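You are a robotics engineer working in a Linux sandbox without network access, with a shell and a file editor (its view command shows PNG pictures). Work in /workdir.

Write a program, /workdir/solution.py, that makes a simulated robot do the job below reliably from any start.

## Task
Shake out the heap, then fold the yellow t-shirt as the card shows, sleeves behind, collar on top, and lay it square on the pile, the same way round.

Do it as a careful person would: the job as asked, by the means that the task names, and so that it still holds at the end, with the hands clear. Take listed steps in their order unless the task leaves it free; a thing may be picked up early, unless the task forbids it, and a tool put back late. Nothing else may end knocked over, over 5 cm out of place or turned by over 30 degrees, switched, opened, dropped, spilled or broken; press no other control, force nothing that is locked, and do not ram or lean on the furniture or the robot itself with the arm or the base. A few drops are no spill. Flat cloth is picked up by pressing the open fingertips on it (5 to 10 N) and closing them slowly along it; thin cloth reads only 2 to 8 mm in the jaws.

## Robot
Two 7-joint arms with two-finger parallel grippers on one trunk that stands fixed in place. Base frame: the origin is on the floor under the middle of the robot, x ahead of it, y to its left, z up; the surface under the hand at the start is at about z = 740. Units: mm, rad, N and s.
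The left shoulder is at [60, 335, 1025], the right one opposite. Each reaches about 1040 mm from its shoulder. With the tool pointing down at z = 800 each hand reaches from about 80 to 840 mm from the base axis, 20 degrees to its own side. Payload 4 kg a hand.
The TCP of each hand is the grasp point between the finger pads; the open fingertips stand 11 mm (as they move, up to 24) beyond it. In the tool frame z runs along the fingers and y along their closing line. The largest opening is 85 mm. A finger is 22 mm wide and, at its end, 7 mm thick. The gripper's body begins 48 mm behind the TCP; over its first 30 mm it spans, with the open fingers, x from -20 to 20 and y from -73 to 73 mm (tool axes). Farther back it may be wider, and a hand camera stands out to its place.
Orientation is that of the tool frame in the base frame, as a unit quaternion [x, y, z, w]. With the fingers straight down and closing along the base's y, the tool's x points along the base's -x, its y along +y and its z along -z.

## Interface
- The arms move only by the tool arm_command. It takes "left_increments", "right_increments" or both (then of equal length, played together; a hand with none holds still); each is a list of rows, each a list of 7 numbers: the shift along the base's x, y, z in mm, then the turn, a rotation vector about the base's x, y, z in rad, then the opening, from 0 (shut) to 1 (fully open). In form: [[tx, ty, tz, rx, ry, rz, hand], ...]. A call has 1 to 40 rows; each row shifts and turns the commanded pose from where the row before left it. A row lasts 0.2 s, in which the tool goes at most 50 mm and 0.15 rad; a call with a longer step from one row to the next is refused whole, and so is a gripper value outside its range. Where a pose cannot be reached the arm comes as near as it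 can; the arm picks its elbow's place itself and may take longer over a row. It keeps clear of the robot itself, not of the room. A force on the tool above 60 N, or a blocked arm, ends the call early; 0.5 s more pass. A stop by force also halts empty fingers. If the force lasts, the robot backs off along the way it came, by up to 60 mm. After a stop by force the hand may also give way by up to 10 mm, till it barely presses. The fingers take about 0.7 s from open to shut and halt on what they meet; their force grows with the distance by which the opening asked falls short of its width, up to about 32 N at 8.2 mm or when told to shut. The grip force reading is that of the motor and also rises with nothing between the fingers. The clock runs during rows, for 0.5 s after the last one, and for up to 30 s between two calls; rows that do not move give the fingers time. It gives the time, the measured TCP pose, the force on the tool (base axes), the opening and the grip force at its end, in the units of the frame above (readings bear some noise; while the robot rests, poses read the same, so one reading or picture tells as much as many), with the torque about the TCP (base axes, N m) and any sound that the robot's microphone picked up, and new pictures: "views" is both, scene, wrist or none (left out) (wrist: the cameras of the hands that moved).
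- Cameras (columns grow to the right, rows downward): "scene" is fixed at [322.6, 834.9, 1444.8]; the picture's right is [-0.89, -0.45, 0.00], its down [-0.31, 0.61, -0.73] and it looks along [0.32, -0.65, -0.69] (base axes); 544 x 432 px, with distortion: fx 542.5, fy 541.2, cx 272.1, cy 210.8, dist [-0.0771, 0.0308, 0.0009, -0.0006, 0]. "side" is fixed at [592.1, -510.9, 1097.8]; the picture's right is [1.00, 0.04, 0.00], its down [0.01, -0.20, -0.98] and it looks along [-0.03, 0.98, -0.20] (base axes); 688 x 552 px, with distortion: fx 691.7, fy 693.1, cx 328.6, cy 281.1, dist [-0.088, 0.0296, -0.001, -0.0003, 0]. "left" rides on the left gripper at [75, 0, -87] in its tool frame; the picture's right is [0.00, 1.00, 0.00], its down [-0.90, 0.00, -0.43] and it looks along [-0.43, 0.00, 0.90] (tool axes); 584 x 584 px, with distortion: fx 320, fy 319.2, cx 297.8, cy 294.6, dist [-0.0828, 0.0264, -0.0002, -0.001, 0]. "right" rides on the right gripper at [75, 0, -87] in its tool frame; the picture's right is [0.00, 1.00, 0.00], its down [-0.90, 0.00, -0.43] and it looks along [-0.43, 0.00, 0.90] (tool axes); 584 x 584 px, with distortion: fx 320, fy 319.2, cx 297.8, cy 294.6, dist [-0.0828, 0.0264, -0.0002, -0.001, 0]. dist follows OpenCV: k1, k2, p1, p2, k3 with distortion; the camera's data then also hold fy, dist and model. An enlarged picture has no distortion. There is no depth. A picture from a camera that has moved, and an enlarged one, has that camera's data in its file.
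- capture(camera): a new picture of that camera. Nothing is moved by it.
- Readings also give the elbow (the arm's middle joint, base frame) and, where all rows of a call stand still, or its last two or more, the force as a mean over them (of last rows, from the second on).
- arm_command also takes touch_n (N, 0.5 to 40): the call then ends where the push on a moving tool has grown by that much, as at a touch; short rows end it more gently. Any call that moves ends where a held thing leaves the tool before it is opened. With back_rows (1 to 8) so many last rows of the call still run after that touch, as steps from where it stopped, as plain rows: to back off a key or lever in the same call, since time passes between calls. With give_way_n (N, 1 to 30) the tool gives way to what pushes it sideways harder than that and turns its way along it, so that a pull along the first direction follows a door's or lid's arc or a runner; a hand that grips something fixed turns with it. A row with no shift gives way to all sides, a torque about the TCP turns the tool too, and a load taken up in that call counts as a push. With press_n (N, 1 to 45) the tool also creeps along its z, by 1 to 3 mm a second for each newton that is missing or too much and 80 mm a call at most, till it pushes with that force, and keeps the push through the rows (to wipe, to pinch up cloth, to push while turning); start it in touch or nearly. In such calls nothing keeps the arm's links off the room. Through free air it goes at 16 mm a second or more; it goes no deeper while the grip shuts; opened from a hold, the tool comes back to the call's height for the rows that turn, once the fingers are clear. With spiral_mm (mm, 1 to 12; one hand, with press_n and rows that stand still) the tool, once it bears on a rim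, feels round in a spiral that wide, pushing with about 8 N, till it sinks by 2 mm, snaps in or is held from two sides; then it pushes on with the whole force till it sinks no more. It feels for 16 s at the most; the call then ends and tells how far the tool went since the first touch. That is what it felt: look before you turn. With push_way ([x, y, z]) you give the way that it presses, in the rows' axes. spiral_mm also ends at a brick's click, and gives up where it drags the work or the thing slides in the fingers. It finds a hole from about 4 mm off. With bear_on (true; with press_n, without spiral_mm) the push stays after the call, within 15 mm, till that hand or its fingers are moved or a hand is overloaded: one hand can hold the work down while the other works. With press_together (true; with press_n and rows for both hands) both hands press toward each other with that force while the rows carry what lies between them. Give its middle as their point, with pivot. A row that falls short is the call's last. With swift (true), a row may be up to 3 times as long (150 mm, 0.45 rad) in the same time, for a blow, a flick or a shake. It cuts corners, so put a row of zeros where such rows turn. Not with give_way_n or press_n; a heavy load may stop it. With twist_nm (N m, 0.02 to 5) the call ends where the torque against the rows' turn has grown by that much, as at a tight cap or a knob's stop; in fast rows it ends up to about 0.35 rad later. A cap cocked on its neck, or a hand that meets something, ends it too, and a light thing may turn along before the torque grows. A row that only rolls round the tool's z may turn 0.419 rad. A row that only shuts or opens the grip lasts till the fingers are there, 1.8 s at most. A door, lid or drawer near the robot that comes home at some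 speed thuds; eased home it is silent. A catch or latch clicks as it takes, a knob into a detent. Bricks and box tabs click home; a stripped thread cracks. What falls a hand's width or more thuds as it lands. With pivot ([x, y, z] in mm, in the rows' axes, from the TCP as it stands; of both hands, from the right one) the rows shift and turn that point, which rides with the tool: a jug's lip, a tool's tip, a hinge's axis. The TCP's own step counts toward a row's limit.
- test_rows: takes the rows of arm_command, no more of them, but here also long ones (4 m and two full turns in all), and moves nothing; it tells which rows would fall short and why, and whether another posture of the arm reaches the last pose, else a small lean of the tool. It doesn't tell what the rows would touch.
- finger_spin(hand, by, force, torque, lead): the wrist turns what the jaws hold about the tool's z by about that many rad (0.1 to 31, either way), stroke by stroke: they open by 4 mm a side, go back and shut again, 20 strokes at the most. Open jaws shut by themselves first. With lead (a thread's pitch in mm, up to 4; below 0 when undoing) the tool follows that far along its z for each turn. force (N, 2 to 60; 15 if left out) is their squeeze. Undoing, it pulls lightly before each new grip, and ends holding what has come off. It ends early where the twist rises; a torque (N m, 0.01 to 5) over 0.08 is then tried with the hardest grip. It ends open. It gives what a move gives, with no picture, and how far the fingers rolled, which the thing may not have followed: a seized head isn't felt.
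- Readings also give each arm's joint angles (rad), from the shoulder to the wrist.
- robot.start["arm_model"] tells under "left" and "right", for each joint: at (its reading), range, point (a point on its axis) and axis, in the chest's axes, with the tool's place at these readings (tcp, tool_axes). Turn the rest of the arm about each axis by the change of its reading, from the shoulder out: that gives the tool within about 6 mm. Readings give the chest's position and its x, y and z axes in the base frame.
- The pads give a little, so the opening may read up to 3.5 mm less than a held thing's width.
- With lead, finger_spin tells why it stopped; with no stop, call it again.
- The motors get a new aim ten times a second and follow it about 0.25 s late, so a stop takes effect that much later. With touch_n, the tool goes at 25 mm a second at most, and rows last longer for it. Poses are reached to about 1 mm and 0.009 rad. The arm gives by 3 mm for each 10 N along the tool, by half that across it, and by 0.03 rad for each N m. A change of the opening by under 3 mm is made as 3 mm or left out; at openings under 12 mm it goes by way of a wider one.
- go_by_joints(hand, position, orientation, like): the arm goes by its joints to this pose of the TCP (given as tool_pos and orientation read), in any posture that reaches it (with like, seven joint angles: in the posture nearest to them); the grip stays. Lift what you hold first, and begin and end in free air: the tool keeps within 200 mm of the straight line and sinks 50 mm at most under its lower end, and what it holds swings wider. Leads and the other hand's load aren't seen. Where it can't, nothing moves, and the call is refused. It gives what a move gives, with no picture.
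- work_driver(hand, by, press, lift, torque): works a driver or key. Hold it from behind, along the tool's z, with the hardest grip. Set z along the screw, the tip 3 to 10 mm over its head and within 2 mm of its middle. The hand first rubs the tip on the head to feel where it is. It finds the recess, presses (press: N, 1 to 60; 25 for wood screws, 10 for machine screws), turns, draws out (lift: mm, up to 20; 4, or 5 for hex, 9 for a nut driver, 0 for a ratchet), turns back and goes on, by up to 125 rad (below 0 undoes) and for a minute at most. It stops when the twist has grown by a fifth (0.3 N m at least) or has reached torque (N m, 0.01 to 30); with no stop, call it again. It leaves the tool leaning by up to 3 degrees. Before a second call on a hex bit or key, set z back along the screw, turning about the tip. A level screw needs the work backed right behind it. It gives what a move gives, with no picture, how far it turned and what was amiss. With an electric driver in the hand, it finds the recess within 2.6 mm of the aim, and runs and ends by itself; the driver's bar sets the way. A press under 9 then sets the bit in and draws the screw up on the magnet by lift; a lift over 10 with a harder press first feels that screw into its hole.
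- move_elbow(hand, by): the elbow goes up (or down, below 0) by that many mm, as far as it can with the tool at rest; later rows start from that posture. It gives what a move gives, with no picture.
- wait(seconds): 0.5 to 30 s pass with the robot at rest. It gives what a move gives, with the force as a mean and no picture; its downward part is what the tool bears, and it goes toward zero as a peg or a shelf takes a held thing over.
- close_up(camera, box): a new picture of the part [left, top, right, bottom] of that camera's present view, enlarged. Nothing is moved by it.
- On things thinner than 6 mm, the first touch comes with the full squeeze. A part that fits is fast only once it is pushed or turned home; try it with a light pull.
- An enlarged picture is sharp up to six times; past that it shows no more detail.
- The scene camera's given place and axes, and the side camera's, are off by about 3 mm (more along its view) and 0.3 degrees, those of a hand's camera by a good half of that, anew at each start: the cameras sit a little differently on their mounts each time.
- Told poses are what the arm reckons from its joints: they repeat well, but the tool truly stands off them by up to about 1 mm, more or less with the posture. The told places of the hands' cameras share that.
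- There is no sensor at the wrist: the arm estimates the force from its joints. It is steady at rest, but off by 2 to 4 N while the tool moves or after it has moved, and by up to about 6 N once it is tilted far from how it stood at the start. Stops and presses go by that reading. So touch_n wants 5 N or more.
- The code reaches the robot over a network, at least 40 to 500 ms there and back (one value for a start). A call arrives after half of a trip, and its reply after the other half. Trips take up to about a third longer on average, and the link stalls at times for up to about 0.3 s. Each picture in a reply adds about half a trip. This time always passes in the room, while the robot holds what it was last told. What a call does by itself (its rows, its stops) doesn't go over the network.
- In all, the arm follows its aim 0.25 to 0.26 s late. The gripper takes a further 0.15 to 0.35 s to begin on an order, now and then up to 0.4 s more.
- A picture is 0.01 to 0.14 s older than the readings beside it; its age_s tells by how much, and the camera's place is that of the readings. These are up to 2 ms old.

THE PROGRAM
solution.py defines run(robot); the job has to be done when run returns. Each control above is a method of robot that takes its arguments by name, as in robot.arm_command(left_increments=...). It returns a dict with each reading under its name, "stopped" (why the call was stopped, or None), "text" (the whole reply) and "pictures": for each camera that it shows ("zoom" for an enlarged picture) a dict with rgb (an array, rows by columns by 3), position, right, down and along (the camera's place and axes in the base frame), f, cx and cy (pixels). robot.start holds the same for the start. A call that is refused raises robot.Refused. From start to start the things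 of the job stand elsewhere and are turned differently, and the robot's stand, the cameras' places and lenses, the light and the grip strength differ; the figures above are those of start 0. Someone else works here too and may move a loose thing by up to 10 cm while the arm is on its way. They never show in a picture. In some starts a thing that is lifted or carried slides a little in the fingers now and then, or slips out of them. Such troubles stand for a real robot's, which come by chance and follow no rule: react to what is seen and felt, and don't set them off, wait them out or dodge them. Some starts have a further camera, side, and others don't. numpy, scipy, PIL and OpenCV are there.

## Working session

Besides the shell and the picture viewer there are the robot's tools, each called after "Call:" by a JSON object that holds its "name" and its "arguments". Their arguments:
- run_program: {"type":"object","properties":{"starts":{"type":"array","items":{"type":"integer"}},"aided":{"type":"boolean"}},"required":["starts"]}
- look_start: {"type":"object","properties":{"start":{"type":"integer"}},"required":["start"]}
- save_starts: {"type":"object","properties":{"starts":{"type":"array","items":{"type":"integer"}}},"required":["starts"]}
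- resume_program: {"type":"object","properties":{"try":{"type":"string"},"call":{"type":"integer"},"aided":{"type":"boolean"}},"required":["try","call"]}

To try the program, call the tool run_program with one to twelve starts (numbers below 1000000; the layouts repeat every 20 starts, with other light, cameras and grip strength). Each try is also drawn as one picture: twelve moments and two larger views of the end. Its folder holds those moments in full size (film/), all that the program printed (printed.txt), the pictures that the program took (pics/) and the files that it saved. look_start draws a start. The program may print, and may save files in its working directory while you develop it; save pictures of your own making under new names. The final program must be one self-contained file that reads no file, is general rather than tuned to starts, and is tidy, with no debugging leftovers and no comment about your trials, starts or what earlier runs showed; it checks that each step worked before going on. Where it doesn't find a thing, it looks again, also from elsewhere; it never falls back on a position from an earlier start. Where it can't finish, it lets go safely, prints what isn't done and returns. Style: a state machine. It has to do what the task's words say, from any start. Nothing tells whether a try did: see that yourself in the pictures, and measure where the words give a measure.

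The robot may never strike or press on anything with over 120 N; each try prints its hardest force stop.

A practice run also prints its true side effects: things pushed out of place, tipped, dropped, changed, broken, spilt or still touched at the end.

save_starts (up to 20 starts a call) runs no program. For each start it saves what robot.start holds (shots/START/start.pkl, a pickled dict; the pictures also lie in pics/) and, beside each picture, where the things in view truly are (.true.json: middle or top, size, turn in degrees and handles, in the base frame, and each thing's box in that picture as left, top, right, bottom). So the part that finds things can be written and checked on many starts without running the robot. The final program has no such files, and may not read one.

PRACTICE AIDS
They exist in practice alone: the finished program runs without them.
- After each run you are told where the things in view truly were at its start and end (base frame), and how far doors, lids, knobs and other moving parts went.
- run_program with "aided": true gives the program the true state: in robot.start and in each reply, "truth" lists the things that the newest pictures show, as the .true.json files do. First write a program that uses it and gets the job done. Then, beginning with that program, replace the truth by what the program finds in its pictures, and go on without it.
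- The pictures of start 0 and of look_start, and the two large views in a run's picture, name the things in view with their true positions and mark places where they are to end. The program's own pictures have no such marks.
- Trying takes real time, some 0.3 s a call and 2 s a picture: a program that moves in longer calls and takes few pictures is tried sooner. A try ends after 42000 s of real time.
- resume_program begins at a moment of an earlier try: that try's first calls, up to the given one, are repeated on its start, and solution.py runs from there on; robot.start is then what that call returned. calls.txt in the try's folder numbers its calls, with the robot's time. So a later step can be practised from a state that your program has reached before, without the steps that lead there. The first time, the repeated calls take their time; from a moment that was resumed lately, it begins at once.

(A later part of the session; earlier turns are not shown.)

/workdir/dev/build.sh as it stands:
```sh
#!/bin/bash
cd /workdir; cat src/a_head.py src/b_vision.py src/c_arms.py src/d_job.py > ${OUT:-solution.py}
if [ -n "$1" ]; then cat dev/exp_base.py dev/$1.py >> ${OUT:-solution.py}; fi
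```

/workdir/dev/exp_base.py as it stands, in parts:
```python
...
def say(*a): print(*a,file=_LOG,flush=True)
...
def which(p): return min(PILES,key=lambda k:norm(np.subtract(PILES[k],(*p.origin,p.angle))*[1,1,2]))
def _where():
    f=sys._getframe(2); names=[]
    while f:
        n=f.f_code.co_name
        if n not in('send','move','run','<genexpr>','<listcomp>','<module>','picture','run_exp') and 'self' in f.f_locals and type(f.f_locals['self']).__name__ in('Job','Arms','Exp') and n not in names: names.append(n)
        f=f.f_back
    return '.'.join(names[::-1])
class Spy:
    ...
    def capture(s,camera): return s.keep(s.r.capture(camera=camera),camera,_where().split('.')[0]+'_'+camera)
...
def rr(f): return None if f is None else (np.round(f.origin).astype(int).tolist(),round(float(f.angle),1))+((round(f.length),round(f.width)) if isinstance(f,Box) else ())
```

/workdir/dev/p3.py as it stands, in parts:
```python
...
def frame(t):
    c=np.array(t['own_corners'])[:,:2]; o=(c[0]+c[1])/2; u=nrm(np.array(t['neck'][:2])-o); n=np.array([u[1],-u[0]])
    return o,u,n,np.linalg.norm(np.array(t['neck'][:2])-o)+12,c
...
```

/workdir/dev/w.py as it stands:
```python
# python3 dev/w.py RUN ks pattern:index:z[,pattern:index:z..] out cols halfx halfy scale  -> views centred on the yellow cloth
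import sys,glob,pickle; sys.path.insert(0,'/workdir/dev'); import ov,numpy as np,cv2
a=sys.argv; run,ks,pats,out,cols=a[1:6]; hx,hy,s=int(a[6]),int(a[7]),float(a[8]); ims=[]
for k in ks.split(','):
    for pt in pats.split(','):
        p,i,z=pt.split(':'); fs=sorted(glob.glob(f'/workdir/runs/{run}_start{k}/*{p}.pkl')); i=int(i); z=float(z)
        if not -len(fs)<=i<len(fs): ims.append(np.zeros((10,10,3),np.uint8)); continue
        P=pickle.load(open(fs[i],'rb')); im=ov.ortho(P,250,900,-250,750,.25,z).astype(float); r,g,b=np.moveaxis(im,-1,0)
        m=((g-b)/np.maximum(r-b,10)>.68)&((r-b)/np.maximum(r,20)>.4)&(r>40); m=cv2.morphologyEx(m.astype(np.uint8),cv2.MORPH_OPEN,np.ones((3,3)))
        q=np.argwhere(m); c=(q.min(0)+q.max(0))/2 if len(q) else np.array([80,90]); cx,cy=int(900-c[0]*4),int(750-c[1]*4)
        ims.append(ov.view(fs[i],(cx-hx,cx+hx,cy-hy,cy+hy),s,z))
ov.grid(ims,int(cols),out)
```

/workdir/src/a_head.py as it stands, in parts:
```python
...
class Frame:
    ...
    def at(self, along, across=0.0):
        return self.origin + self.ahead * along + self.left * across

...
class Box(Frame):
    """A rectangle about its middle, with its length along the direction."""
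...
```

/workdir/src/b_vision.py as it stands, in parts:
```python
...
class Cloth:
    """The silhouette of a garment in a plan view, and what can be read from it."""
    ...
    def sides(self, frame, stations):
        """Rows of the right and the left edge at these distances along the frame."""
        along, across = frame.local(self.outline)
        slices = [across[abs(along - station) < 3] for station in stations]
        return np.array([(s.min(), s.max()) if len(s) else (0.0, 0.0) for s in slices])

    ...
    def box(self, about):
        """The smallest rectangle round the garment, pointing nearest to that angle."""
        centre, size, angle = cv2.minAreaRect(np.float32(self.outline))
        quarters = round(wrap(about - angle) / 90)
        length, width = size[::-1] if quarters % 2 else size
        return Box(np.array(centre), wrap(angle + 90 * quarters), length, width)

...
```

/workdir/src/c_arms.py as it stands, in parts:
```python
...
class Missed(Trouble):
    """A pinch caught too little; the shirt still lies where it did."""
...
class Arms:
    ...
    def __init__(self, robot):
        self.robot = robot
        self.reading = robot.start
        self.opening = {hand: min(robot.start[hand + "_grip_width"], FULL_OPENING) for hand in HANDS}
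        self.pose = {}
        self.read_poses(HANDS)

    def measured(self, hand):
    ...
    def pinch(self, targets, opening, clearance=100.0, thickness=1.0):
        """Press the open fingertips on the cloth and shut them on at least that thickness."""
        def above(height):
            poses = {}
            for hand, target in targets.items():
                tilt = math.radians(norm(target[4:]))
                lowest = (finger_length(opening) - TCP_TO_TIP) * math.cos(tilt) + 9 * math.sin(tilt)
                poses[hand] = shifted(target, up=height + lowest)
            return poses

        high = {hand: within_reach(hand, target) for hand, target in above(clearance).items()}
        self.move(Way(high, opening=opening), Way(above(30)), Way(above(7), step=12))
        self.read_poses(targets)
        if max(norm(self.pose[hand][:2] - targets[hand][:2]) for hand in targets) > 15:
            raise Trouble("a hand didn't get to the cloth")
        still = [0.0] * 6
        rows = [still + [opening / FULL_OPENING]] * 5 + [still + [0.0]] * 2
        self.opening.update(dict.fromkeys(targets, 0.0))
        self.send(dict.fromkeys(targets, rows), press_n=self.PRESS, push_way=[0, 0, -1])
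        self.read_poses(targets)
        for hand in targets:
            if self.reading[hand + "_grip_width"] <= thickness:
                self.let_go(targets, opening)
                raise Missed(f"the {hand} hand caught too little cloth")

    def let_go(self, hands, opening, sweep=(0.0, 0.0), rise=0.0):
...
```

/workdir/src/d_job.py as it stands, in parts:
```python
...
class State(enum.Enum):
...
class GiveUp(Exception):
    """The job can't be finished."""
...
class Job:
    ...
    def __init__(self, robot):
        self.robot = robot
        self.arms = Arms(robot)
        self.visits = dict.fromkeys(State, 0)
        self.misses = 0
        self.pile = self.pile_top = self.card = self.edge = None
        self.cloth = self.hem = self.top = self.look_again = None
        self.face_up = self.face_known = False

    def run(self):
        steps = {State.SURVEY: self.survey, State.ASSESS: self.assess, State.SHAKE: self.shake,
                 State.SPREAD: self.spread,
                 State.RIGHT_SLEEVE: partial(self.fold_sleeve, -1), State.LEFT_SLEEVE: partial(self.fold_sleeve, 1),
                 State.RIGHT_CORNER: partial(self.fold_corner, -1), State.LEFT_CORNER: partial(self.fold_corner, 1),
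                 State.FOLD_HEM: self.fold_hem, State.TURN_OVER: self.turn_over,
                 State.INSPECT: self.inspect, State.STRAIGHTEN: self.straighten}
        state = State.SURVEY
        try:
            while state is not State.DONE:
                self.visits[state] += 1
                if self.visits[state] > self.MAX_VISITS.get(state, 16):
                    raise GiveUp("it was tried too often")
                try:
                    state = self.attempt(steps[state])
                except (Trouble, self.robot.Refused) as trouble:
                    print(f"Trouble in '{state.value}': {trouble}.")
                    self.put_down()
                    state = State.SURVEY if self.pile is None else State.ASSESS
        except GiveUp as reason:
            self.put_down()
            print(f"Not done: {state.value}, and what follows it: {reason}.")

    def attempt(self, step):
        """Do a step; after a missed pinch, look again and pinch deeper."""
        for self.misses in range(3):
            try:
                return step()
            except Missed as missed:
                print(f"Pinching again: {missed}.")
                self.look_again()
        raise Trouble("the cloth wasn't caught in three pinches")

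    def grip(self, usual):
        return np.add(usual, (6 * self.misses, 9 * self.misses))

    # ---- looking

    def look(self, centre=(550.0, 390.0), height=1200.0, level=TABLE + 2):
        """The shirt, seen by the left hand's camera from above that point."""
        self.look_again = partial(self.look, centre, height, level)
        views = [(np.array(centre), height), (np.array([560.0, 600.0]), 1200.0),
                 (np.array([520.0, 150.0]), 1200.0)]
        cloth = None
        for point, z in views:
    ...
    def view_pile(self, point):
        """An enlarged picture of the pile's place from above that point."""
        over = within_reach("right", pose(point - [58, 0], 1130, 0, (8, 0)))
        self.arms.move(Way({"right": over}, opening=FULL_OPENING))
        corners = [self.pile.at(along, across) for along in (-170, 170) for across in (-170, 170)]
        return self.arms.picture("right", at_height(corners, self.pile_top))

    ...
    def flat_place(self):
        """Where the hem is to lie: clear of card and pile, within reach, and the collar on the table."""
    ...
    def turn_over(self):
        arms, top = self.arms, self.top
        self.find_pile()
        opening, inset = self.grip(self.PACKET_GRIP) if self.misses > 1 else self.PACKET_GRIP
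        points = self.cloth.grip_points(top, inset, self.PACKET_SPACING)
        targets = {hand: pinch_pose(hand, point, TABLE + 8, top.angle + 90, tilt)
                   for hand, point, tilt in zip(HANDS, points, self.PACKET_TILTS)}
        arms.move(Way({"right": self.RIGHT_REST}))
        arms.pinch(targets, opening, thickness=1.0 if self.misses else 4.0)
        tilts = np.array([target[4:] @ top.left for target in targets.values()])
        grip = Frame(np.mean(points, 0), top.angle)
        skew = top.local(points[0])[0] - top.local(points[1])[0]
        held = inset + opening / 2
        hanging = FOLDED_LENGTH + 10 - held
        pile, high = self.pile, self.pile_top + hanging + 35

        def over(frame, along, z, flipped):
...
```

```bash
cd /workdir && python3 - <<'EOF'
p='src/c_arms.py'; s=open(p).read()
s=s.replace('''                self.let_go(targets, opening)
                raise Missed(f"the {hand} hand caught too little cloth")
''','''                self.misses += 1
                self.let_go(targets, opening)
                raise Missed(f"the {hand} hand caught too little cloth")
        self.misses = 0
''')
s=s.replace('''        self.pose = {}
''','''        self.pose = {}
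        self.misses = 0
''')
open(p,'w').write(s)
p='src/d_job.py'; s=open(p).read()
s=s.replace("        self.misses = 0\n","")
s=s.replace("state = self.attempt(steps[state])","state = self.attempt(state, steps[state])")
a=s.index('    def attempt'); b=s.index('    # ---- looking')
s=s[:a]+'''    def attempt(self, state, step):
        """Do a step and tell the next; a missed pinch is tried again after a new look."""
        try:
            return step()
        except Missed as missed:
            print(f"Missed in '{state.value}': {missed}.")
            if state in (State.SHAKE, State.SPREAD) or self.arms.misses > 3:
                return State.ASSESS
            self.look_again()
            return state

    def grip(self, usual):
        """Opening and inset of a pinch; each miss makes them larger."""
        return np.add(usual, np.multiply((6, 9), self.arms.misses % 4))

'''+s[b:]
s=s.replace("self.grip(self.PACKET_GRIP) if self.misses > 1 else self.PACKET_GRIP","self.PACKET_GRIP")
s=s.replace("thickness=1.0 if self.misses else 4.0","thickness=1.0 if arms.misses else 4.0")
open(p,'w').write(s)
EOF
cat > dev/exp8.py <<'EOF'
NARROW=dict(PACKET_SPACING=84,PACKET_TILTS=(-18,30)); DIAG=dict(HEM_DIAGONAL=True,HEM_GRIP=(32,12))
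VAR={ # layout: overrides
 0:dict(NUDGE=(0,15,0)),
 2:dict(**NARROW,**DIAG,NUDGE=(-15,0,0)),
 4:dict(PACKET_TOE=12),
 7:dict(PACKET_GRIP=(46,14),**DIAG,RESPREAD=True),
 8:dict(PACKET_GRIP=(46,14),**NARROW,HEM_KEEP=False,NUDGE=(12,0,0)),
 12:dict(PACKET_GRIP=(64,18),PACKET_SPACING=120,PILE_RELEASE=(26,36,4),**DIAG,RESPREAD=True),
 1:dict(HEM_KEEP=False,STRIP_SPACING=112,NUDGE=(0,0,6)),
 5:dict(PACKET_GRIP=(46,14),PACKET_TOE=15,NUDGE=(0,-15,0)),
 9:dict(HALF_WIDTH={-1:82,1:80}),
 11:dict(**NARROW,PACKET_GRIP=(56,10),STRIP_SPACING=88),
 18:dict(PACKET_GRIP=(50,22),PILE_LEAN=42,PILE_RELEASE=(22,30,4)),
 19:dict(HALF_WIDTH={-1:90,1:86}),
}
class Exp(Job):
    MAX_VISITS={State.SHAKE:2,State.SPREAD:3,State.LEFT_SLEEVE:4,State.TURN_OVER:3}
    NUDGE=(0,0,0); RESPREAD=False; nudged=False
    def __init__(self,robot):
        Job.__init__(self,robot); A=self.arms; p0,l0=A.pinch,A.let_go
        def pinch(t,o,**kw):
            say('     targets',{h:np.round(v).astype(int).tolist() for h,v in t.items()}); return p0(t,o,**kw)
        def let_go(*a,**kw):
            if self.visits[State.FOLD_HEM]: self.snap('left','side')
            return l0(*a,**kw)
        A.pinch,A.let_go=pinch,let_go
    def snap(self,*cams):
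        for c in cams:
            try: self.robot.capture(camera=c)
            except self.robot.Refused: pass
    def edges(self): return self.cloth.sides(self.top,np.arange(40.,421,40)).round().astype(int).T.tolist()
    def survey(self):
        s=Job.survey(self); k=which(self.pile); v=VAR.get(k,{}); say('     layout',k,v)
        for a,b in v.items(): setattr(self,a,b)
        say('     pile',rr(self.pile),round(self.pile_top,1),'edge',self.edge,'place',rr(self.flat_place())); return s
    def assess(self):
        if self.visits[State.FOLD_HEM]: self.look(); raise GiveUp('exp end')
        s=Job.assess(self); say('     assess',s.name,'hem',rr(self.hem),'face_up',self.face_up,'top',rr(self.top))
        return s
    def fold_sleeve(self,side):
        say('     side',side,'top',rr(self.top),self.edges()); s=Job.fold_sleeve(self,side)
        if side>0 and self.RESPREAD: self.RESPREAD=False; say('     respread',self.edges()); return State.SPREAD
        return s
    def fold_corner(self,side):
        say('     corner',side,'top',rr(self.top),self.edges()); return Job.fold_corner(self,side)
    def fold_hem(self):
        say('     strip top',rr(self.top),self.edges())
        s=Job.fold_hem(self); say('     packet',rr(self.cloth.box(self.top.angle))); return s
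    def hovering(self):
        say('     pile',rr(self.pile),round(self.pile_top,1)); self.snap('left','scene','side')
    def inspect(self):
        Job.inspect(self); self.view_pile(self.pile.origin+[0,-90])
        if self.nudged: return State.DONE
        self.nudged=True; return State.STRAIGHTEN
    def straighten(self):
        p=self.pile; a,c,t=self.NUDGE; self.pile=Box(p.at(a,c),p.angle+t,p.length,p.width)
        try: return Job.straighten(self)
        finally: self.pile=p
_nk=Cloth.neckline
def _neckline(self,frame):
    v=_nk(self,frame); say('     neckline',round(v,2),round(frame.angle)); return v
Cloth.neckline=_neckline
def run(robot):
    j=Exp(Spy(robot)); j.robot.job=j
    try: j.run()
    except Exception: say(traceback.format_exc()); print('CRASH',traceback.format_exc()[-60:])
EOF
sed -i "s/if n not in('send','move','run',/if n not in('send','move','run','attempt',/" dev/exp_base.py
dev/build.sh exp8 && time python3 dev/fake2.py 0 2 4 8 1 5 9 11 18 19 7 2>&1 | cut -c1-200; sed -n 1,60p dev/fake.py
```

```text
== 0
Missed in 'turn the shirt over onto the pile': the left hand caught too little cloth.
On the pile: 179 x 218, at 1, -2, turn -2; neck 0.93.
On the pile: 179 x 218, at -25, 15, turn 0; neck 0.20.
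   time 178 calls 76 pile (array([511., -29.]), -2.0)
   [spread.pinch] #29  > WARN {'gap': (-52, 'upper', 'fore', 11, 16)}
   [spread.pinch] #30  > WARN {'gap': (-11, 'upper', 'fore', 0, 7)}
   [spread] #31  > WARN {'gap': (-31, 'upper', 'fore', 1, 17)}
   [fold_corner.pinch] #57  > WARN {'left sing': np.float64(0.15)}
   [fold_corner.pinch] #58  > WARN {'left sing': np.float64(0.15)}
   [fold_corner] #59  > WARN {'left sing': np.float64(0.17)}
   [turn_over] #112  > WARN {'right j7': -178, 'left sing': np.float64(0.04), 'left j7': -173}
   [turn_over.let_go] #114  > WARN {'left sing': np.float64(0.17), 'left j7': 176}
   [inspect.look_on_pile.view_pile] #116  > WARN {'right j7': 172}
== 2
Missed in 'turn the shirt over onto the pile': the left hand caught too little cloth.
On the pile: 179 x 218, at -0, -15, turn -12; neck 0.37.
On the pile: 179 x 217, at -39, -0, turn -1; neck 1.00.
   time 176 calls 75 pile (array([613.,  -4.]), 10.0)
   [fold_corner.pinch] #55  > WARN {'left sing': np.float64(0.19)}
   [fold_corner.pinch] #56  > WARN {'left sing': np.float64(0.19)}
   [turn_over] #110  > WARN {'left sing': np.float64(0.14), 'right j7': 174}
   [turn_over.let_go] #112  > WARN {'left sing': np.float64(0.18), 'right j7': 173, 'left j7': 178}
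   [inspect.look_on_pile] #113  > WARN {'right j7': 173}
== 4
Missed in 'turn the shirt over onto the pile': the left hand caught too little cloth.
On the pile: 179 x 217, at 1, 0, turn -0; neck 1.00.
On the pile: 179 x 217, at -25, -0, turn 0; neck 1.00.
   time 177 calls 76 pile (array([536.,  -6.]), -7.0)
   [spread.pinch] #29  > WARN {'gap': (-45, 'upper', 'fore', 11, 16)}
   [spread.pinch] #30  > WARN {'gap': (-9, 'upper', 'fore', 6, 7)}
   [spread] #31  > WARN {'gap': (-29, 'upper', 'fore', 1, 17)}
   [fold_corner.pinch] #57  > WARN {'left sing': np.float64(0.12)}
   [fold_corner.pinch] #58  > WARN {'left sing': np.float64(0.12)}
   [fold_corner] #59  > WARN {'left sing': np.float64(0.13)}
   [fold_corner] #67  > WARN {'left sing': np.float64(0.19)}
   [inspect.look_on_pile.view_pile] #116  > WARN {'right j7': -176}
== 8
Missed in 'turn the shirt over onto the pile': the left hand caught too little cloth.
On the pile: 179 x 219, at -8, -18, turn -14; neck 0.89.
On the pile: 179 x 217, at -13, 1, turn 0; neck 1.00.
   time 172 calls 75 pile (array([575.,  -2.]), -9.0)
   [spread.pinch] #29  > WARN {'gap': (-52, 'upper', 'fore', 11, 16)}
   [spread.pinch] #30  > WARN {'gap': (-11, 'upper', 'fore', 6, 7)}
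   [spread] #31  > WARN {'gap': (-31, 'upper', 'fore', 1, 17)}
   [fold_corner.pinch] #55  > WARN {'left sing': np.float64(0.13)}
   [fold_corner.pinch] #56  > WARN {'left sing': np.float64(0.13)}
   [turn_over] #110  > WARN {'left sing': np.float64(0.19)}
   [turn_over.let_go] #112  > WARN {'left sing': np.float64(0.11)}
   [inspect.look_on_pile.view_pile] #114  > WARN {'right sing': np.float64(0.12), 'right j7': 179}
== 1
Missed in 'turn the shirt over onto the pile': the left hand caught too little cloth.
On the pile: 179 x 218, at -2, -22, turn -18; neck 0.00.
On the pile: 179 x 219, at -25, -3, turn 6; neck 1.00.
   time 181 calls 75 pile (array([505.,  -7.]), 11.0)
   [turn_over] #110  > WARN {'right j7': 178, 'left sing': np.float64(0.2)}
   [inspect.look_on_pile] #113  > WARN {'left j7': 173}
   [inspect.look_on_pile.view_pile] #114  > WARN {'right j7': 176}
== 5
Missed in 'turn the shirt over onto the pile': the left hand caught too little cloth.
On the pile: 180 x 218, at -7, -15, turn -12; neck 0.92.
On the pile: 179 x 218, at -25, -15, turn -0; neck 0.48.
   time 176 calls 75 pile (array([559.,  -3.]), 3.0)
   [turn_over] #110  > WARN {'right j7': 179}
   [inspect.look_on_pile.view_pile] #114  > WARN {'right j7': 178}
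== 9
Missed in 'turn the shirt over onto the pile': the left hand caught too little cloth.
On the pile: 179 x 217, at 1, -3, turn -2; neck 0.04.
On the pile: 179 x 217, at -25, -0, turn -0; neck 0.46.
   time 176 calls 75 pile (array([626., -36.]), 3.0)
   [turn_over] #110  > WARN {'left sing': np.float64(0.11), 'right j7': 177}
   [turn_over.let_go] #112  > WARN {'left sing': np.float64(0.11), 'left j7': 174, 'right j7': 176}
   [inspect.look_on_pile] #113  > WARN {'right j7': 176}
== 11
Missed in 'turn the shirt over onto the pile': the left hand caught too little cloth.
On the pile: 179 x 218, at -5, 0, turn -0; neck 1.00.
On the pile: 179 x 217, at -25, -0, turn 0; neck 1.00.
   time 177 calls 75 pile (array([600., -15.]), 16.0)
   [turn_over] #110  > WARN {'right j7': 174}
   [turn_over.let_go] #112  > WARN {'right j7': 176}
   [inspect.look_on_pile] #113  > WARN {'left j7': 173, 'right j7': 176}
== 18
Missed in 'turn the shirt over onto the pile': the left hand caught too little cloth.
On the pile: 180 x 219, at 4, 8, turn 6; neck 1.00.
On the pile: 179 x 217, at -25, 0, turn 0; neck 1.00.
   time 177 calls 75 pile (array([607., -14.]), 7.0)
   [fold_corner.pinch] #63  > WARN {'left sing': np.float64(0.19)}
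   [fold_corner.pinch] #64  > WARN {'left sing': np.float64(0.19)}
   [turn_over] #110  > WARN {'left sing': np.float64(0.17), 'left j7': 178, 'right j7': -179}
== 19
Missed in 'turn the shirt over onto the pile': the left hand caught too little cloth.
On the pile: 179 x 218, at 0, 10, turn 8; neck 0.05.
On the pile: 179 x 217, at -25, 1, turn 1; neck 1.00.
   time 180 calls 76 pile (array([552.,  -5.]), -7.0)
   [fold_corner.pinch] #57  > WARN {'left sing': np.float64(0.2)}
   [fold_corner.pinch] #58  > WARN {'left sing': np.float64(0.2)}
   [fold_corner] #59  > WARN {'left sing': np.float64(0.19)}
   [fold_corner.pinch] #65  > WARN {'left sing': np.float64(0.16)}
   [fold_corner.pinch] #66  > WARN {'left sing': np.float64(0.16)}
   [fold_corner] #67  > WARN {'left sing': np.float64(0.16)}
   [turn_over] #112  > WARN {'right j7': -179, 'left sing': np.float64(0.11)}
   [turn_over.let_go] #114  > WARN {'left sing': np.float64(0.01)}
   [inspect.look_on_pile.view_pile] #116  > WARN {'right j7': 177}
== 7
Not done: shake out the heap, and what follows it: it was tried too often.
   time 128 calls 49 pile (array([606.,  -1.]), 24.0)
   [shake.pinch] #65  > WARN {'gap': (-82, 'upper', 'wrist', 13, 19)}
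   [shake.pinch] #66  > WARN {'gap': (-44, 'upper', 'fore', 0, 7)}
   [shake] #67  > WARN {'gap': (-69, 'upper', 'wrist', 1, 13)}
# dry-run harness: kinematic stand-in for the robot, to catch coding errors and reach/collision trouble before a slow run
import pickle, json, sys, os, numpy as np, copy
from scipy.spatial.transform import Rotation as Rot
class Refused(Exception): pass
SH={'left':np.array([60,333,1025.]),'right':np.array([60,-333,1025.])}
def spheres(h,p,q):
    x,y,z=q.apply(np.eye(3)); W=p-309.5*z; d=W-SH[h]; L=np.linalg.norm(d); e=d/L
    a=(L*L+420.8**2-314.4**2)/(2*L); up=np.array([0,0,1.])-e*e[2]; up/=np.linalg.norm(up)
    E=SH[h]+a*e+up*np.sqrt(max(420.8**2-a*a,0)); S=[]
    for A,B,r,nm in((SH[h]-[0,0,150],SH[h],48,'base'),(SH[h],E,48,'upper'),(E,W,42,'fore'),(W,p-100*z,42,'wrist'),(p-70*z-25*y,p-70*z+25*y,30,'palm'),(p-40*z,p+10*z,18,'finger')):
        S+=[(A+(B-A)*f,r,nm) for f in np.linspace(0,1,9)]
    S+=[(p+75*x-92*z,24,'cam'),(p+58*x-170*z,34,'vis')]
    f=(W-E)/np.linalg.norm(W-E); bend=np.arccos(np.clip(f@z,-1,1))
    o=f-z*(f@z); j7=np.degrees(np.arctan2(o@y,o@x))
    return S,L,bend,j7
class Fake:
    Refused=Refused
    def __init__(s,k):
        s.start=pickle.load(open(f'/workdir/shots/{k}/start.pkl','rb'))
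        s.start['truth']=json.load(open(f'/workdir/shots/{k}/pics/000_right.true.json'))['things']+json.load(open(f'/workdir/shots/{k}/pics/000_left.true.json'))['things']
        s.st=copy.copy(s.start); s.st['text']=''; s.n=0
    def arm_command(s,**kw):
        st=copy.copy(s.st); k=3 if kw.get('swift') else 1
        R={h:kw.get(h+'_increments') for h in SH}; n={len(r) for r in R.values() if r is not None}; assert len(n)==1; n=n.pop(); assert 1<=n<=40
        p={h:np.array(st[h+'_tool_pos']) for h in SH}; q={h:Rot.from_quat(st[h+'_orientation']) for h in SH}; warn={}
        for i in range(n):
            S={}
            for h in SH:
                if R[h] is not None:
                    r=R[h][i]; assert np.linalg.norm(r[:3])<=50*k and np.linalg.norm(r[3:6])<=.15*k and 0<=r[6]<=1,r
                    p[h]=p[h]+r[:3];q[h]=Rot.from_rotvec(r[3:6])*q[h]; st[h+'_grip_width']=max(3,85*r[6])
                S[h],L,bend,j7=spheres(h,p[h],q[h])
                if L>727: warn[h+' reach']=round(L)
                if bend>2.04: warn[h+' bend']=round(bend,2)
                if bend<.2 and bend<warn.get(h+' sing',9): warn[h+' sing']=round(bend,2)
                if abs(j7)>172 and s.n>0: warn[h+' j7']=round(j7)
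                for c,r,nm in S[h][36:]:
                    if nm in('cam','vis','palm') and c[2]-r<745 and c[0]>330: warn[h+' low '+nm]=round(c[2]-r)
            A=np.array([c for c,_,_ in S['left']]);B=np.array([c for c,_,_ in S['right']])
            D=np.linalg.norm(A[:,None]-B[None],axis=2)-np.array([r for _,r,_ in S['left']])[:,None]-np.array([r for _,r,_ in S['right']])[None]
            a,b=np.unravel_index(D.argmin(),D.shape)
            if D.min()<25 and D.min()<warn.get('gap',(99,))[0]: warn['gap']=(round(D.min()),S['left'][a][2],S['right'][b][2],i,n)
        for h in SH: st[h+'_tool_pos']=[round(float(x),2) for x in p[h]];st[h+'_orientation']=list(q[h].as_quat())
        st['text']=('WARN '+str(warn)) if warn else ''
        st['time_s']+=.2*n+.5; s.st=st; s.n+=1; return st
    def capture(s,camera): return s.st
    def close_up(s,camera,box): return {'pictures':{'zoom':s.st['pictures'][camera]}}
    def wait(s,seconds): return s.st
real	0m42.210s
user	0m42.697s
sys	0m2.107s
```

Call:
{"name": "run_program", "arguments": {"starts": [40,42,44,47,48,52,41,45,49,51,58,59], "aided": true}}

```text
start 40: the program ran to its end; ended at 258 s after 121 calls; force stops 0; side effects: none; picture: runs/012_start40/film.png
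truly, at the start (base frame, mm): small yellow t-shirt middle [569.0, 439.0, 772.0], its own corners (two of the hem, then the upper outer ends) [[490.0, 434.0, 741.0], [562.0, 443.0, 741.0], [618.0, 341.0, 741.0], [514.0, 516.0, 741.0]], the middle of its top edge [653.0, 417.0, 745.0], 20% lying open; small folded blue t-shirt middle [511.0, -29.0, 785.0], turned -92.0 degrees; small folded cream t-shirt middle [509.0, -40.0, 764.0], turned -95.0 degrees; shirt pile board middle [509.0, -34.0, 747.0], turned -93.0 degrees
truly, at the end (base frame, mm): small yellow t-shirt middle [489.0, -11.0, 808.0], its own corners (two of the hem, then the upper outer ends) [[615.0, 28.0, 803.0], [592.0, -70.0, 803.0], [508.0, 36.0, 808.0], [498.0, -47.0, 808.0]], the middle of its top edge [595.0, -15.0, 801.0], 27% lying open; small folded blue t-shirt middle [510.0, -29.0, 785.0], turned -92.0 degrees; small folded cream t-shirt middle [509.0, -40.0, 764.0], turned -95.0 degrees; shirt pile board middle [509.0, -34.0, 747.0], turned -93.0 degrees
On the pile: 185 x 225, at 5, 4, turn 2; neck 0.82.
On the pile: 191 x 225, at -9, 13, turn -1; neck 0.76.

start 42: the program ran to its end; ended at 176 s after 98 calls; force stops 0; side effects: none; picture: runs/012_start42/film.png
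truly, at the start (base frame, mm): small yellow t-shirt middle [569.0, 439.0, 772.0], its own corners (two of the hem, then the upper outer ends) [[490.0, 434.0, 741.0], [562.0, 443.0, 741.0], [618.0, 341.0, 741.0], [514.0, 516.0, 741.0]], the middle of its top edge [653.0, 417.0, 745.0], 20% lying open; small folded blue t-shirt middle [613.0, -4.0, 785.0], turned -80.0 degrees; small folded cream t-shirt middle [615.0, -6.0, 764.0], turned -83.0 degrees; shirt pile board middle [613.0, -9.0, 747.0], turned -82.0 degrees
truly, at the end (base frame, mm): small yellow t-shirt middle [501.0, 373.0, 754.0], its own corners (two of the hem, then the upper outer ends) [[382.0, 418.0, 742.0], [377.0, 381.0, 742.0], [517.0, 423.0, 757.0], [497.0, 315.0, 758.0]], the middle of its top edge [410.0, 393.0, 741.0], 25% lying open; small folded blue t-shirt middle [613.0, -4.0, 785.0], turned -80.0 degrees; small folded cream t-shirt middle [615.0, -6.0, 764.0], turned -83.0 degrees; shirt pile board middle [613.0, -9.0, 747.0], turned -82.0 degrees
Trouble in 'turn the shirt over onto the pile': a hand didn't get to the cloth.
Not done: find the shirt, and what follows it: exp end.

start 44: the program ran to its end; ended at 215 s after 122 calls; force stops 0; side effects: none; picture: runs/012_start44/film.png
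truly, at the start (base frame, mm): small yellow t-shirt middle [569.0, 439.0, 772.0], its own corners (two of the hem, then the upper outer ends) [[490.0, 434.0, 741.0], [562.0, 443.0, 741.0], [618.0, 341.0, 741.0], [514.0, 516.0, 741.0]], the middle of its top edge [653.0, 417.0, 745.0], 20% lying open; small folded blue t-shirt middle [536.0, -6.0, 785.0], turned -97.0 degrees; small folded cream t-shirt middle [533.0, -21.0, 764.0], turned -100.0 degrees; shirt pile board middle [534.0, -11.0, 747.0], turned -99.0 degrees
truly, at the end (base frame, mm): small yellow t-shirt middle [512.0, -1.0, 810.0], its own corners (two of the hem, then the upper outer ends) [[628.0, 13.0, 802.0], [632.0, -46.0, 804.0], [532.0, 31.0, 814.0], [503.0, -47.0, 812.0]], the middle of its top edge [614.0, -8.0, 817.0], 24% lying open; small folded blue t-shirt middle [535.0, -6.0, 785.0], turned -97.0 degrees; small folded cream t-shirt middle [533.0, -21.0, 764.0], turned -100.0 degrees; shirt pile board middle [534.0, -11.0, 747.0], turned -99.0 degrees
On the pile: 171 x 215, at -3, 11, turn 8; neck 0.90.
On the pile: 172 x 216, at -7, 1, turn 2; neck 1.00.

start 47: the program ran to its end; ended at 269 s after 145 calls; force stops 0; side effects: none; picture: runs/012_start47/film.png
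truly, at the start (base frame, mm): small yellow t-shirt middle [569.0, 439.0, 772.0], its own corners (two of the hem, then the upper outer ends) [[490.0, 434.0, 741.0], [562.0, 443.0, 741.0], [618.0, 341.0, 741.0], [514.0, 516.0, 741.0]], the middle of its top edge [653.0, 417.0, 745.0], 20% lying open; small folded blue t-shirt middle [606.0, -1.0, 785.0], turned -66.0 degrees; small folded cream t-shirt middle [608.0, -10.0, 764.0], turned -68.0 degrees; shirt pile board middle [607.0, -6.0, 747.0], turned -67.0 degrees
truly, at the end (base frame, mm): small yellow t-shirt middle [589.0, -12.0, 809.0], its own corners (two of the hem, then the upper outer ends) [[600.0, 136.0, 785.0], [659.0, -25.0, 813.0], [651.0, 21.0, 808.0], [623.0, -40.0, 815.0]], the middle of its top edge [698.0, 41.0, 797.0], 29% lying open; small folded blue t-shirt middle [606.0, -1.0, 785.0], turned -66.0 degrees; small folded cream t-shirt middle [608.0, -10.0, 764.0], turned -68.0 degrees; shirt pile board middle [607.0, -6.0, 747.0], turned -67.0 degrees
On the pile: 211 x 232, at 6, 14, turn -1; neck 0.78.
On the pile: 209 x 234, at -5, 10, turn 4; neck 0.77.

start 48: the program ran to its end; ended at 214 s after 119 calls; force stops 0; side effects: none; picture: runs/012_start48/film.png
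truly, at the start (base frame, mm): small yellow t-shirt middle [569.0, 439.0, 772.0], its own corners (two of the hem, then the upper outer ends) [[490.0, 434.0, 741.0], [562.0, 443.0, 741.0], [618.0, 341.0, 741.0], [514.0, 516.0, 741.0]], the middle of its top edge [653.0, 417.0, 745.0], 20% lying open; small folded blue t-shirt middle [575.0, -2.0, 785.0], turned -99.0 degrees; small folded cream t-shirt middle [572.0, -15.0, 764.0], turned -102.0 degrees; shirt pile board middle [573.0, -7.0, 747.0], turned -100.0 degrees
truly, at the end (base frame, mm): small yellow t-shirt middle [565.0, 3.0, 809.0], its own corners (two of the hem, then the upper outer ends) [[686.0, 62.0, 806.0], [657.0, -92.0, 805.0], [595.0, 58.0, 813.0], [573.0, -44.0, 808.0]], the middle of its top edge [668.0, -14.0, 799.0], 26% lying open; small folded blue t-shirt middle [575.0, -2.0, 785.0], turned -99.0 degrees; small folded cream t-shirt middle [572.0, -15.0, 764.0], turned -102.0 degrees; shirt pile board middle [573.0, -7.0, 747.0], turned -100.0 degrees
On the pile: 198 x 220, at 7, 1, turn 1; neck 0.80.
On the pile: 198 x 212, at -1, 1, turn 1; neck 0.78.

start 52: the program ran to its end; ended at 258 s after 134 calls; force stops 0; side effects: none; picture: runs/012_start52/film.png
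truly, at the start (base frame, mm): small yellow t-shirt middle [569.0, 439.0, 772.0], its own corners (two of the hem, then the upper outer ends) [[490.0, 434.0, 741.0], [562.0, 443.0, 741.0], [618.0, 341.0, 741.0], [514.0, 516.0, 741.0]], the middle of its top edge [653.0, 417.0, 745.0], 20% lying open; small folded blue t-shirt middle [507.0, -3.0, 785.0], turned -85.0 degrees; small folded cream t-shirt middle [509.0, -8.0, 764.0], turned -88.0 degrees; shirt pile board middle [506.0, -8.0, 747.0], turned -86.0 degrees
truly, at the end (base frame, mm): small yellow t-shirt middle [469.0, 381.0, 755.0], its own corners (two of the hem, then the upper outer ends) [[377.0, 442.0, 761.0], [380.0, 400.0, 744.0], [440.0, 370.0, 753.0], [457.0, 337.0, 753.0]], the middle of its top edge [369.0, 385.0, 742.0], 23% lying open; small folded blue t-shirt middle [507.0, -3.0, 785.0], turned -85.0 degrees; small folded cream t-shirt middle [509.0, -8.0, 764.0], turned -88.0 degrees; shirt pile board middle [506.0, -8.0, 747.0], turned -86.0 degrees
Trouble in 'turn the shirt over onto the pile': a hand didn't get to the cloth.
Not done: find the shirt, and what follows it: exp end.

start 41: the program ran to its end; ended at 210 s after 113 calls; force stops 0; side effects: none; picture: runs/012_start41/film.png
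truly, at the start (base frame, mm): small yellow t-shirt middle [563.0, 421.0, 772.0], its own corners (two of the hem, then the upper outer ends) [[642.0, 425.0, 741.0], [570.0, 416.0, 741.0], [514.0, 519.0, 741.0], [618.0, 344.0, 741.0]], the middle of its top edge [479.0, 443.0, 745.0], 20% lying open; small folded blue t-shirt middle [505.0, -7.0, 785.0], turned -79.0 degrees; small folded cream t-shirt middle [507.0, -9.0, 764.0], turned -82.0 degrees; shirt pile board middle [505.0, -12.0, 747.0], turned -80.0 degrees
truly, at the end (base frame, mm): small yellow t-shirt middle [484.0, -5.0, 811.0], its own corners (two of the hem, then the upper outer ends) [[513.0, 114.0, 789.0], [543.0, -43.0, 806.0], [497.0, 53.0, 812.0], [511.0, -24.0, 819.0]], the middle of its top edge [617.0, 25.0, 797.0], 29% lying open; small folded blue t-shirt middle [505.0, -7.0, 785.0], turned -79.0 degrees; small folded cream t-shirt middle [507.0, -9.0, 764.0], turned -82.0 degrees; shirt pile board middle [505.0, -12.0, 747.0], turned -80.0 degrees
On the pile: 199 x 239, at 12, 13, turn 2; neck 0.78.
On the pile: 204 x 247, at 2, 12, turn 6; neck 0.78.

start 45: the program ran to its end; ended at 254 s after 119 calls; force stops 0; side effects: none; picture: runs/012_start45/film.png
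truly, at the start (base frame, mm): small yellow t-shirt middle [563.0, 421.0, 772.0], its own corners (two of the hem, then the upper outer ends) [[642.0, 425.0, 741.0], [570.0, 416.0, 741.0], [514.0, 519.0, 741.0], [618.0, 344.0, 741.0]], the middle of its top edge [479.0, 443.0, 745.0], 20% lying open; small folded blue t-shirt middle [559.0, -3.0, 785.0], turned -87.0 degrees; small folded cream t-shirt middle [559.0, -10.0, 764.0], turned -90.0 degrees; shirt pile board middle [558.0, -8.0, 747.0], turned -89.0 degrees
truly, at the end (base frame, mm): small yellow t-shirt middle [539.0, -10.0, 813.0], its own corners (two of the hem, then the upper outer ends) [[634.0, 37.0, 797.0], [609.0, -52.0, 812.0], [556.0, 3.0, 825.0], [565.0, -17.0, 833.0]], the middle of its top edge [654.0, -5.0, 797.0], 25% lying open; small folded blue t-shirt middle [558.0, -3.0, 785.0], turned -87.0 degrees; small folded cream t-shirt middle [559.0, -10.0, 764.0], turned -90.0 degrees; shirt pile board middle [558.0, -8.0, 747.0], turned -89.0 degrees
On the pile: 179 x 230, at 2, 3, turn 3; neck 0.80.
On the pile: 180 x 227, at -6, -9, turn 4; neck 0.79.

start 49: the program ran to its end; ended at 256 s after 128 calls; force stops 0; side effects: none; picture: runs/012_start49/film.png
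truly, at the start (base frame, mm): small yellow t-shirt middle [563.0, 421.0, 772.0], its own corners (two of the hem, then the upper outer ends) [[642.0, 425.0, 741.0], [570.0, 416.0, 741.0], [514.0, 519.0, 741.0], [618.0, 344.0, 741.0]], the middle of its top edge [479.0, 443.0, 745.0], 20% lying open; small folded blue t-shirt middle [626.0, -36.0, 785.0], turned -87.0 degrees; small folded cream t-shirt middle [627.0, -44.0, 764.0], turned -90.0 degrees; shirt pile board middle [625.0, -41.0, 747.0], turned -88.0 degrees
truly, at the end (base frame, mm): small yellow t-shirt middle [604.0, -34.0, 808.0], its own corners (two of the hem, then the upper outer ends) [[709.0, -2.0, 801.0], [704.0, -63.0, 804.0], [595.0, 36.0, 816.0], [632.0, -95.0, 808.0]], the middle of its top edge [715.0, -36.0, 803.0], 25% lying open; small folded blue t-shirt middle [626.0, -36.0, 785.0], turned -87.0 degrees; small folded cream t-shirt middle [626.0, -44.0, 764.0], turned -90.0 degrees; shirt pile board middle [625.0, -41.0, 747.0], turned -88.0 degrees
truly, parts that move: teal gift mailer front wall turns from 90 (shut) to 0 (open) degrees: 0 at the start, 0 to 0 on the way, 0 at the end
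Missed in 'fold the hem up to the collar': the right hand caught too little cloth.
On the pile: 174 x 220, at 4, -1, turn 0; neck 0.78.
On the pile: 173 x 223, at -7, 2, turn 1; neck 0.79.

start 51: the program ran to its end; ended at 206 s after 111 calls; force stops 0; side effects: none; picture: runs/012_start51/film.png
truly, at the start (base frame, mm): small yellow t-shirt middle [563.0, 421.0, 772.0], its own corners (two of the hem, then the upper outer ends) [[642.0, 425.0, 741.0], [570.0, 416.0, 741.0], [514.0, 519.0, 741.0], [618.0, 344.0, 741.0]], the middle of its top edge [479.0, 443.0, 745.0], 20% lying open; small folded blue t-shirt middle [600.0, -15.0, 785.0], turned -74.0 degrees; small folded cream t-shirt middle [602.0, -18.0, 764.0], turned -77.0 degrees; shirt pile board middle [600.0, -20.0, 747.0], turned -76.0 degrees
truly, at the end (base frame, mm): small yellow t-shirt middle [580.0, -18.0, 808.0], its own corners (two of the hem, then the upper outer ends) [[624.0, 90.0, 783.0], [671.0, -68.0, 811.0], [582.0, 32.0, 817.0], [604.0, -42.0, 807.0]], the middle of its top edge [695.0, 7.0, 797.0], 30% lying open; small folded blue t-shirt middle [599.0, -15.0, 785.0], turned -74.0 degrees; small folded cream t-shirt middle [602.0, -18.0, 764.0], turned -77.0 degrees; shirt pile board middle [600.0, -20.0, 747.0], turned -76.0 degrees
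On the pile: 217 x 232, at 6, 7, turn 6; neck 0.85.
On the pile: 223 x 231, at -6, 6, turn 1; neck 0.90.

start 58: the program ran to its end; ended at 216 s after 112 calls; force stops 0; side effects: none; picture: runs/012_start58/film.png
truly, at the start (base frame, mm): small yellow t-shirt middle [563.0, 421.0, 772.0], its own corners (two of the hem, then the upper outer ends) [[642.0, 425.0, 741.0], [570.0, 416.0, 741.0], [514.0, 519.0, 741.0], [618.0, 344.0, 741.0]], the middle of its top edge [479.0, 443.0, 745.0], 20% lying open; small folded blue t-shirt middle [607.0, -14.0, 785.0], turned -83.0 degrees; small folded cream t-shirt middle [610.0, -18.0, 764.0], turned -85.0 degrees; shirt pile board middle [607.0, -19.0, 747.0], turned -84.0 degrees
truly, at the end (base frame, mm): small yellow t-shirt middle [588.0, -9.0, 809.0], its own corners (two of the hem, then the upper outer ends) [[637.0, 87.0, 790.0], [670.0, -88.0, 810.0], [616.0, 14.0, 815.0], [633.0, -40.0, 809.0]], the middle of its top edge [705.0, 17.0, 797.0], 30% lying open; small folded blue t-shirt middle [607.0, -14.0, 785.0], turned -83.0 degrees; small folded cream t-shirt middle [610.0, -18.0, 764.0], turned -85.0 degrees; shirt pile board middle [607.0, -19.0, 747.0], turned -84.0 degrees
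On the pile: 206 x 234, at 12, 13, turn 8; neck 0.78.
On the pile: 210 x 237, at -5, 4, turn 5; neck 0.74.

start 59: the program ran to its end; ended at 224 s after 121 calls; force stops 0; side effects: none; picture: runs/012_start59/film.png
truly, at the start (base frame, mm): small yellow t-shirt middle [563.0, 421.0, 772.0], its own corners (two of the hem, then the upper outer ends) [[642.0, 425.0, 741.0], [570.0, 416.0, 741.0], [514.0, 519.0, 741.0], [618.0, 344.0, 741.0]], the middle of its top edge [479.0, 443.0, 745.0], 20% lying open; small folded blue t-shirt middle [552.0, -5.0, 785.0], turned -97.0 degrees; small folded cream t-shirt middle [550.0, -20.0, 764.0], turned -99.0 degrees; shirt pile board middle [550.0, -10.0, 747.0], turned -98.0 degrees
truly, at the end (base frame, mm): small yellow t-shirt middle [533.0, 9.0, 809.0], its own corners (two of the hem, then the upper outer ends) [[642.0, 39.0, 803.0], [569.0, -106.0, 805.0], [558.0, 34.0, 810.0], [566.0, -29.0, 808.0]], the middle of its top edge [658.0, 10.0, 797.0], 31% lying open; small folded blue t-shirt middle [552.0, -5.0, 785.0], turned -97.0 degrees; small folded cream t-shirt middle [550.0, -20.0, 764.0], turned -99.0 degrees; shirt pile board middle [550.0, -10.0, 747.0], turned -98.0 degrees
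On the pile: 220 x 238, at 10, -5, turn 2; neck 0.80.
On the pile: 223 x 237, at -3, -3, turn 1; neck 0.84.
```

```bash
cd /workdir; python3 dev/w.py 012 40,44,47,48,41,45,49,51,58,59 "look_on_pile_rightzoom:0:816,inspect_rightzoom:0:816" out/b.png 5 150 150 1.05; ls runs/012_start40 | tr '\n' ' '
```

```text
01_survey_left.pkl 02_survey_right.pkl 03_survey_right.pkl 04_survey_rightzoom.pkl 05_survey_right.pkl 06_survey_rightzoom.pkl 07_assess_left.pkl 08_assess_left.pkl 09_assess_leftzoom.pkl 10_assess_left.pkl 11_assess_left.pkl 12_assess_leftzoom.pkl 13_assess_left.pkl 14_assess_left.pkl 15_assess_leftzoom.pkl 16_assess_left.pkl 17_fold_sleeve_left.pkl 18_fold_sleeve_left.pkl 19_fold_sleeve_leftzoom.pkl 20_fold_sleeve_left.pkl 21_fold_sleeve_left.pkl 22_fold_sleeve_leftzoom.pkl 23_fold_corner_left.pkl 24_fold_corner_left.pkl 25_fold_corner_leftzoom.pkl 26_fold_corner_left.pkl 27_fold_corner_left.pkl 28_fold_corner_leftzoom.pkl 29_fold_hem_left.pkl 30_fold_hem_side.pkl 31_fold_hem_left.pkl 32_fold_hem_left.pkl 33_fold_hem_leftzoom.pkl 34_turn_over_right.pkl 35_turn_over_right.pkl 36_turn_over_rightzoom.pkl 37_turn_over_right.pkl 38_turn_over_rightzoom.pkl 39_turn_over_left.pkl 40_turn_over_scene.pkl 41_turn_over_side.pkl 42_turn_over_left.pkl 43_turn_over_side.pkl 44_inspect_right.pkl 45_inspect_rightzoom.pkl 46_inspect_right.pkl 47_inspect_rightzoom.pkl 48_straighten_left.pkl 49_straighten_side.pkl 50_inspect_right.pkl 51_inspect_rightzoom.pkl 52_inspect_right.pkl 53_inspect_rightzoom.pkl calls.txt film film.png log.txt pics printed.txt solution.py 
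```

```bash
cd /workdir && python3 dev/w.py 012 40,44,47,48,41,45,49,51,58,59 "fold_hem_leftzoom:-1:754,inspect_rightzoom:0:816,inspect_rightzoom:2:816" out/b.png 6 150 150 0.95
```

```text
(no output)
```

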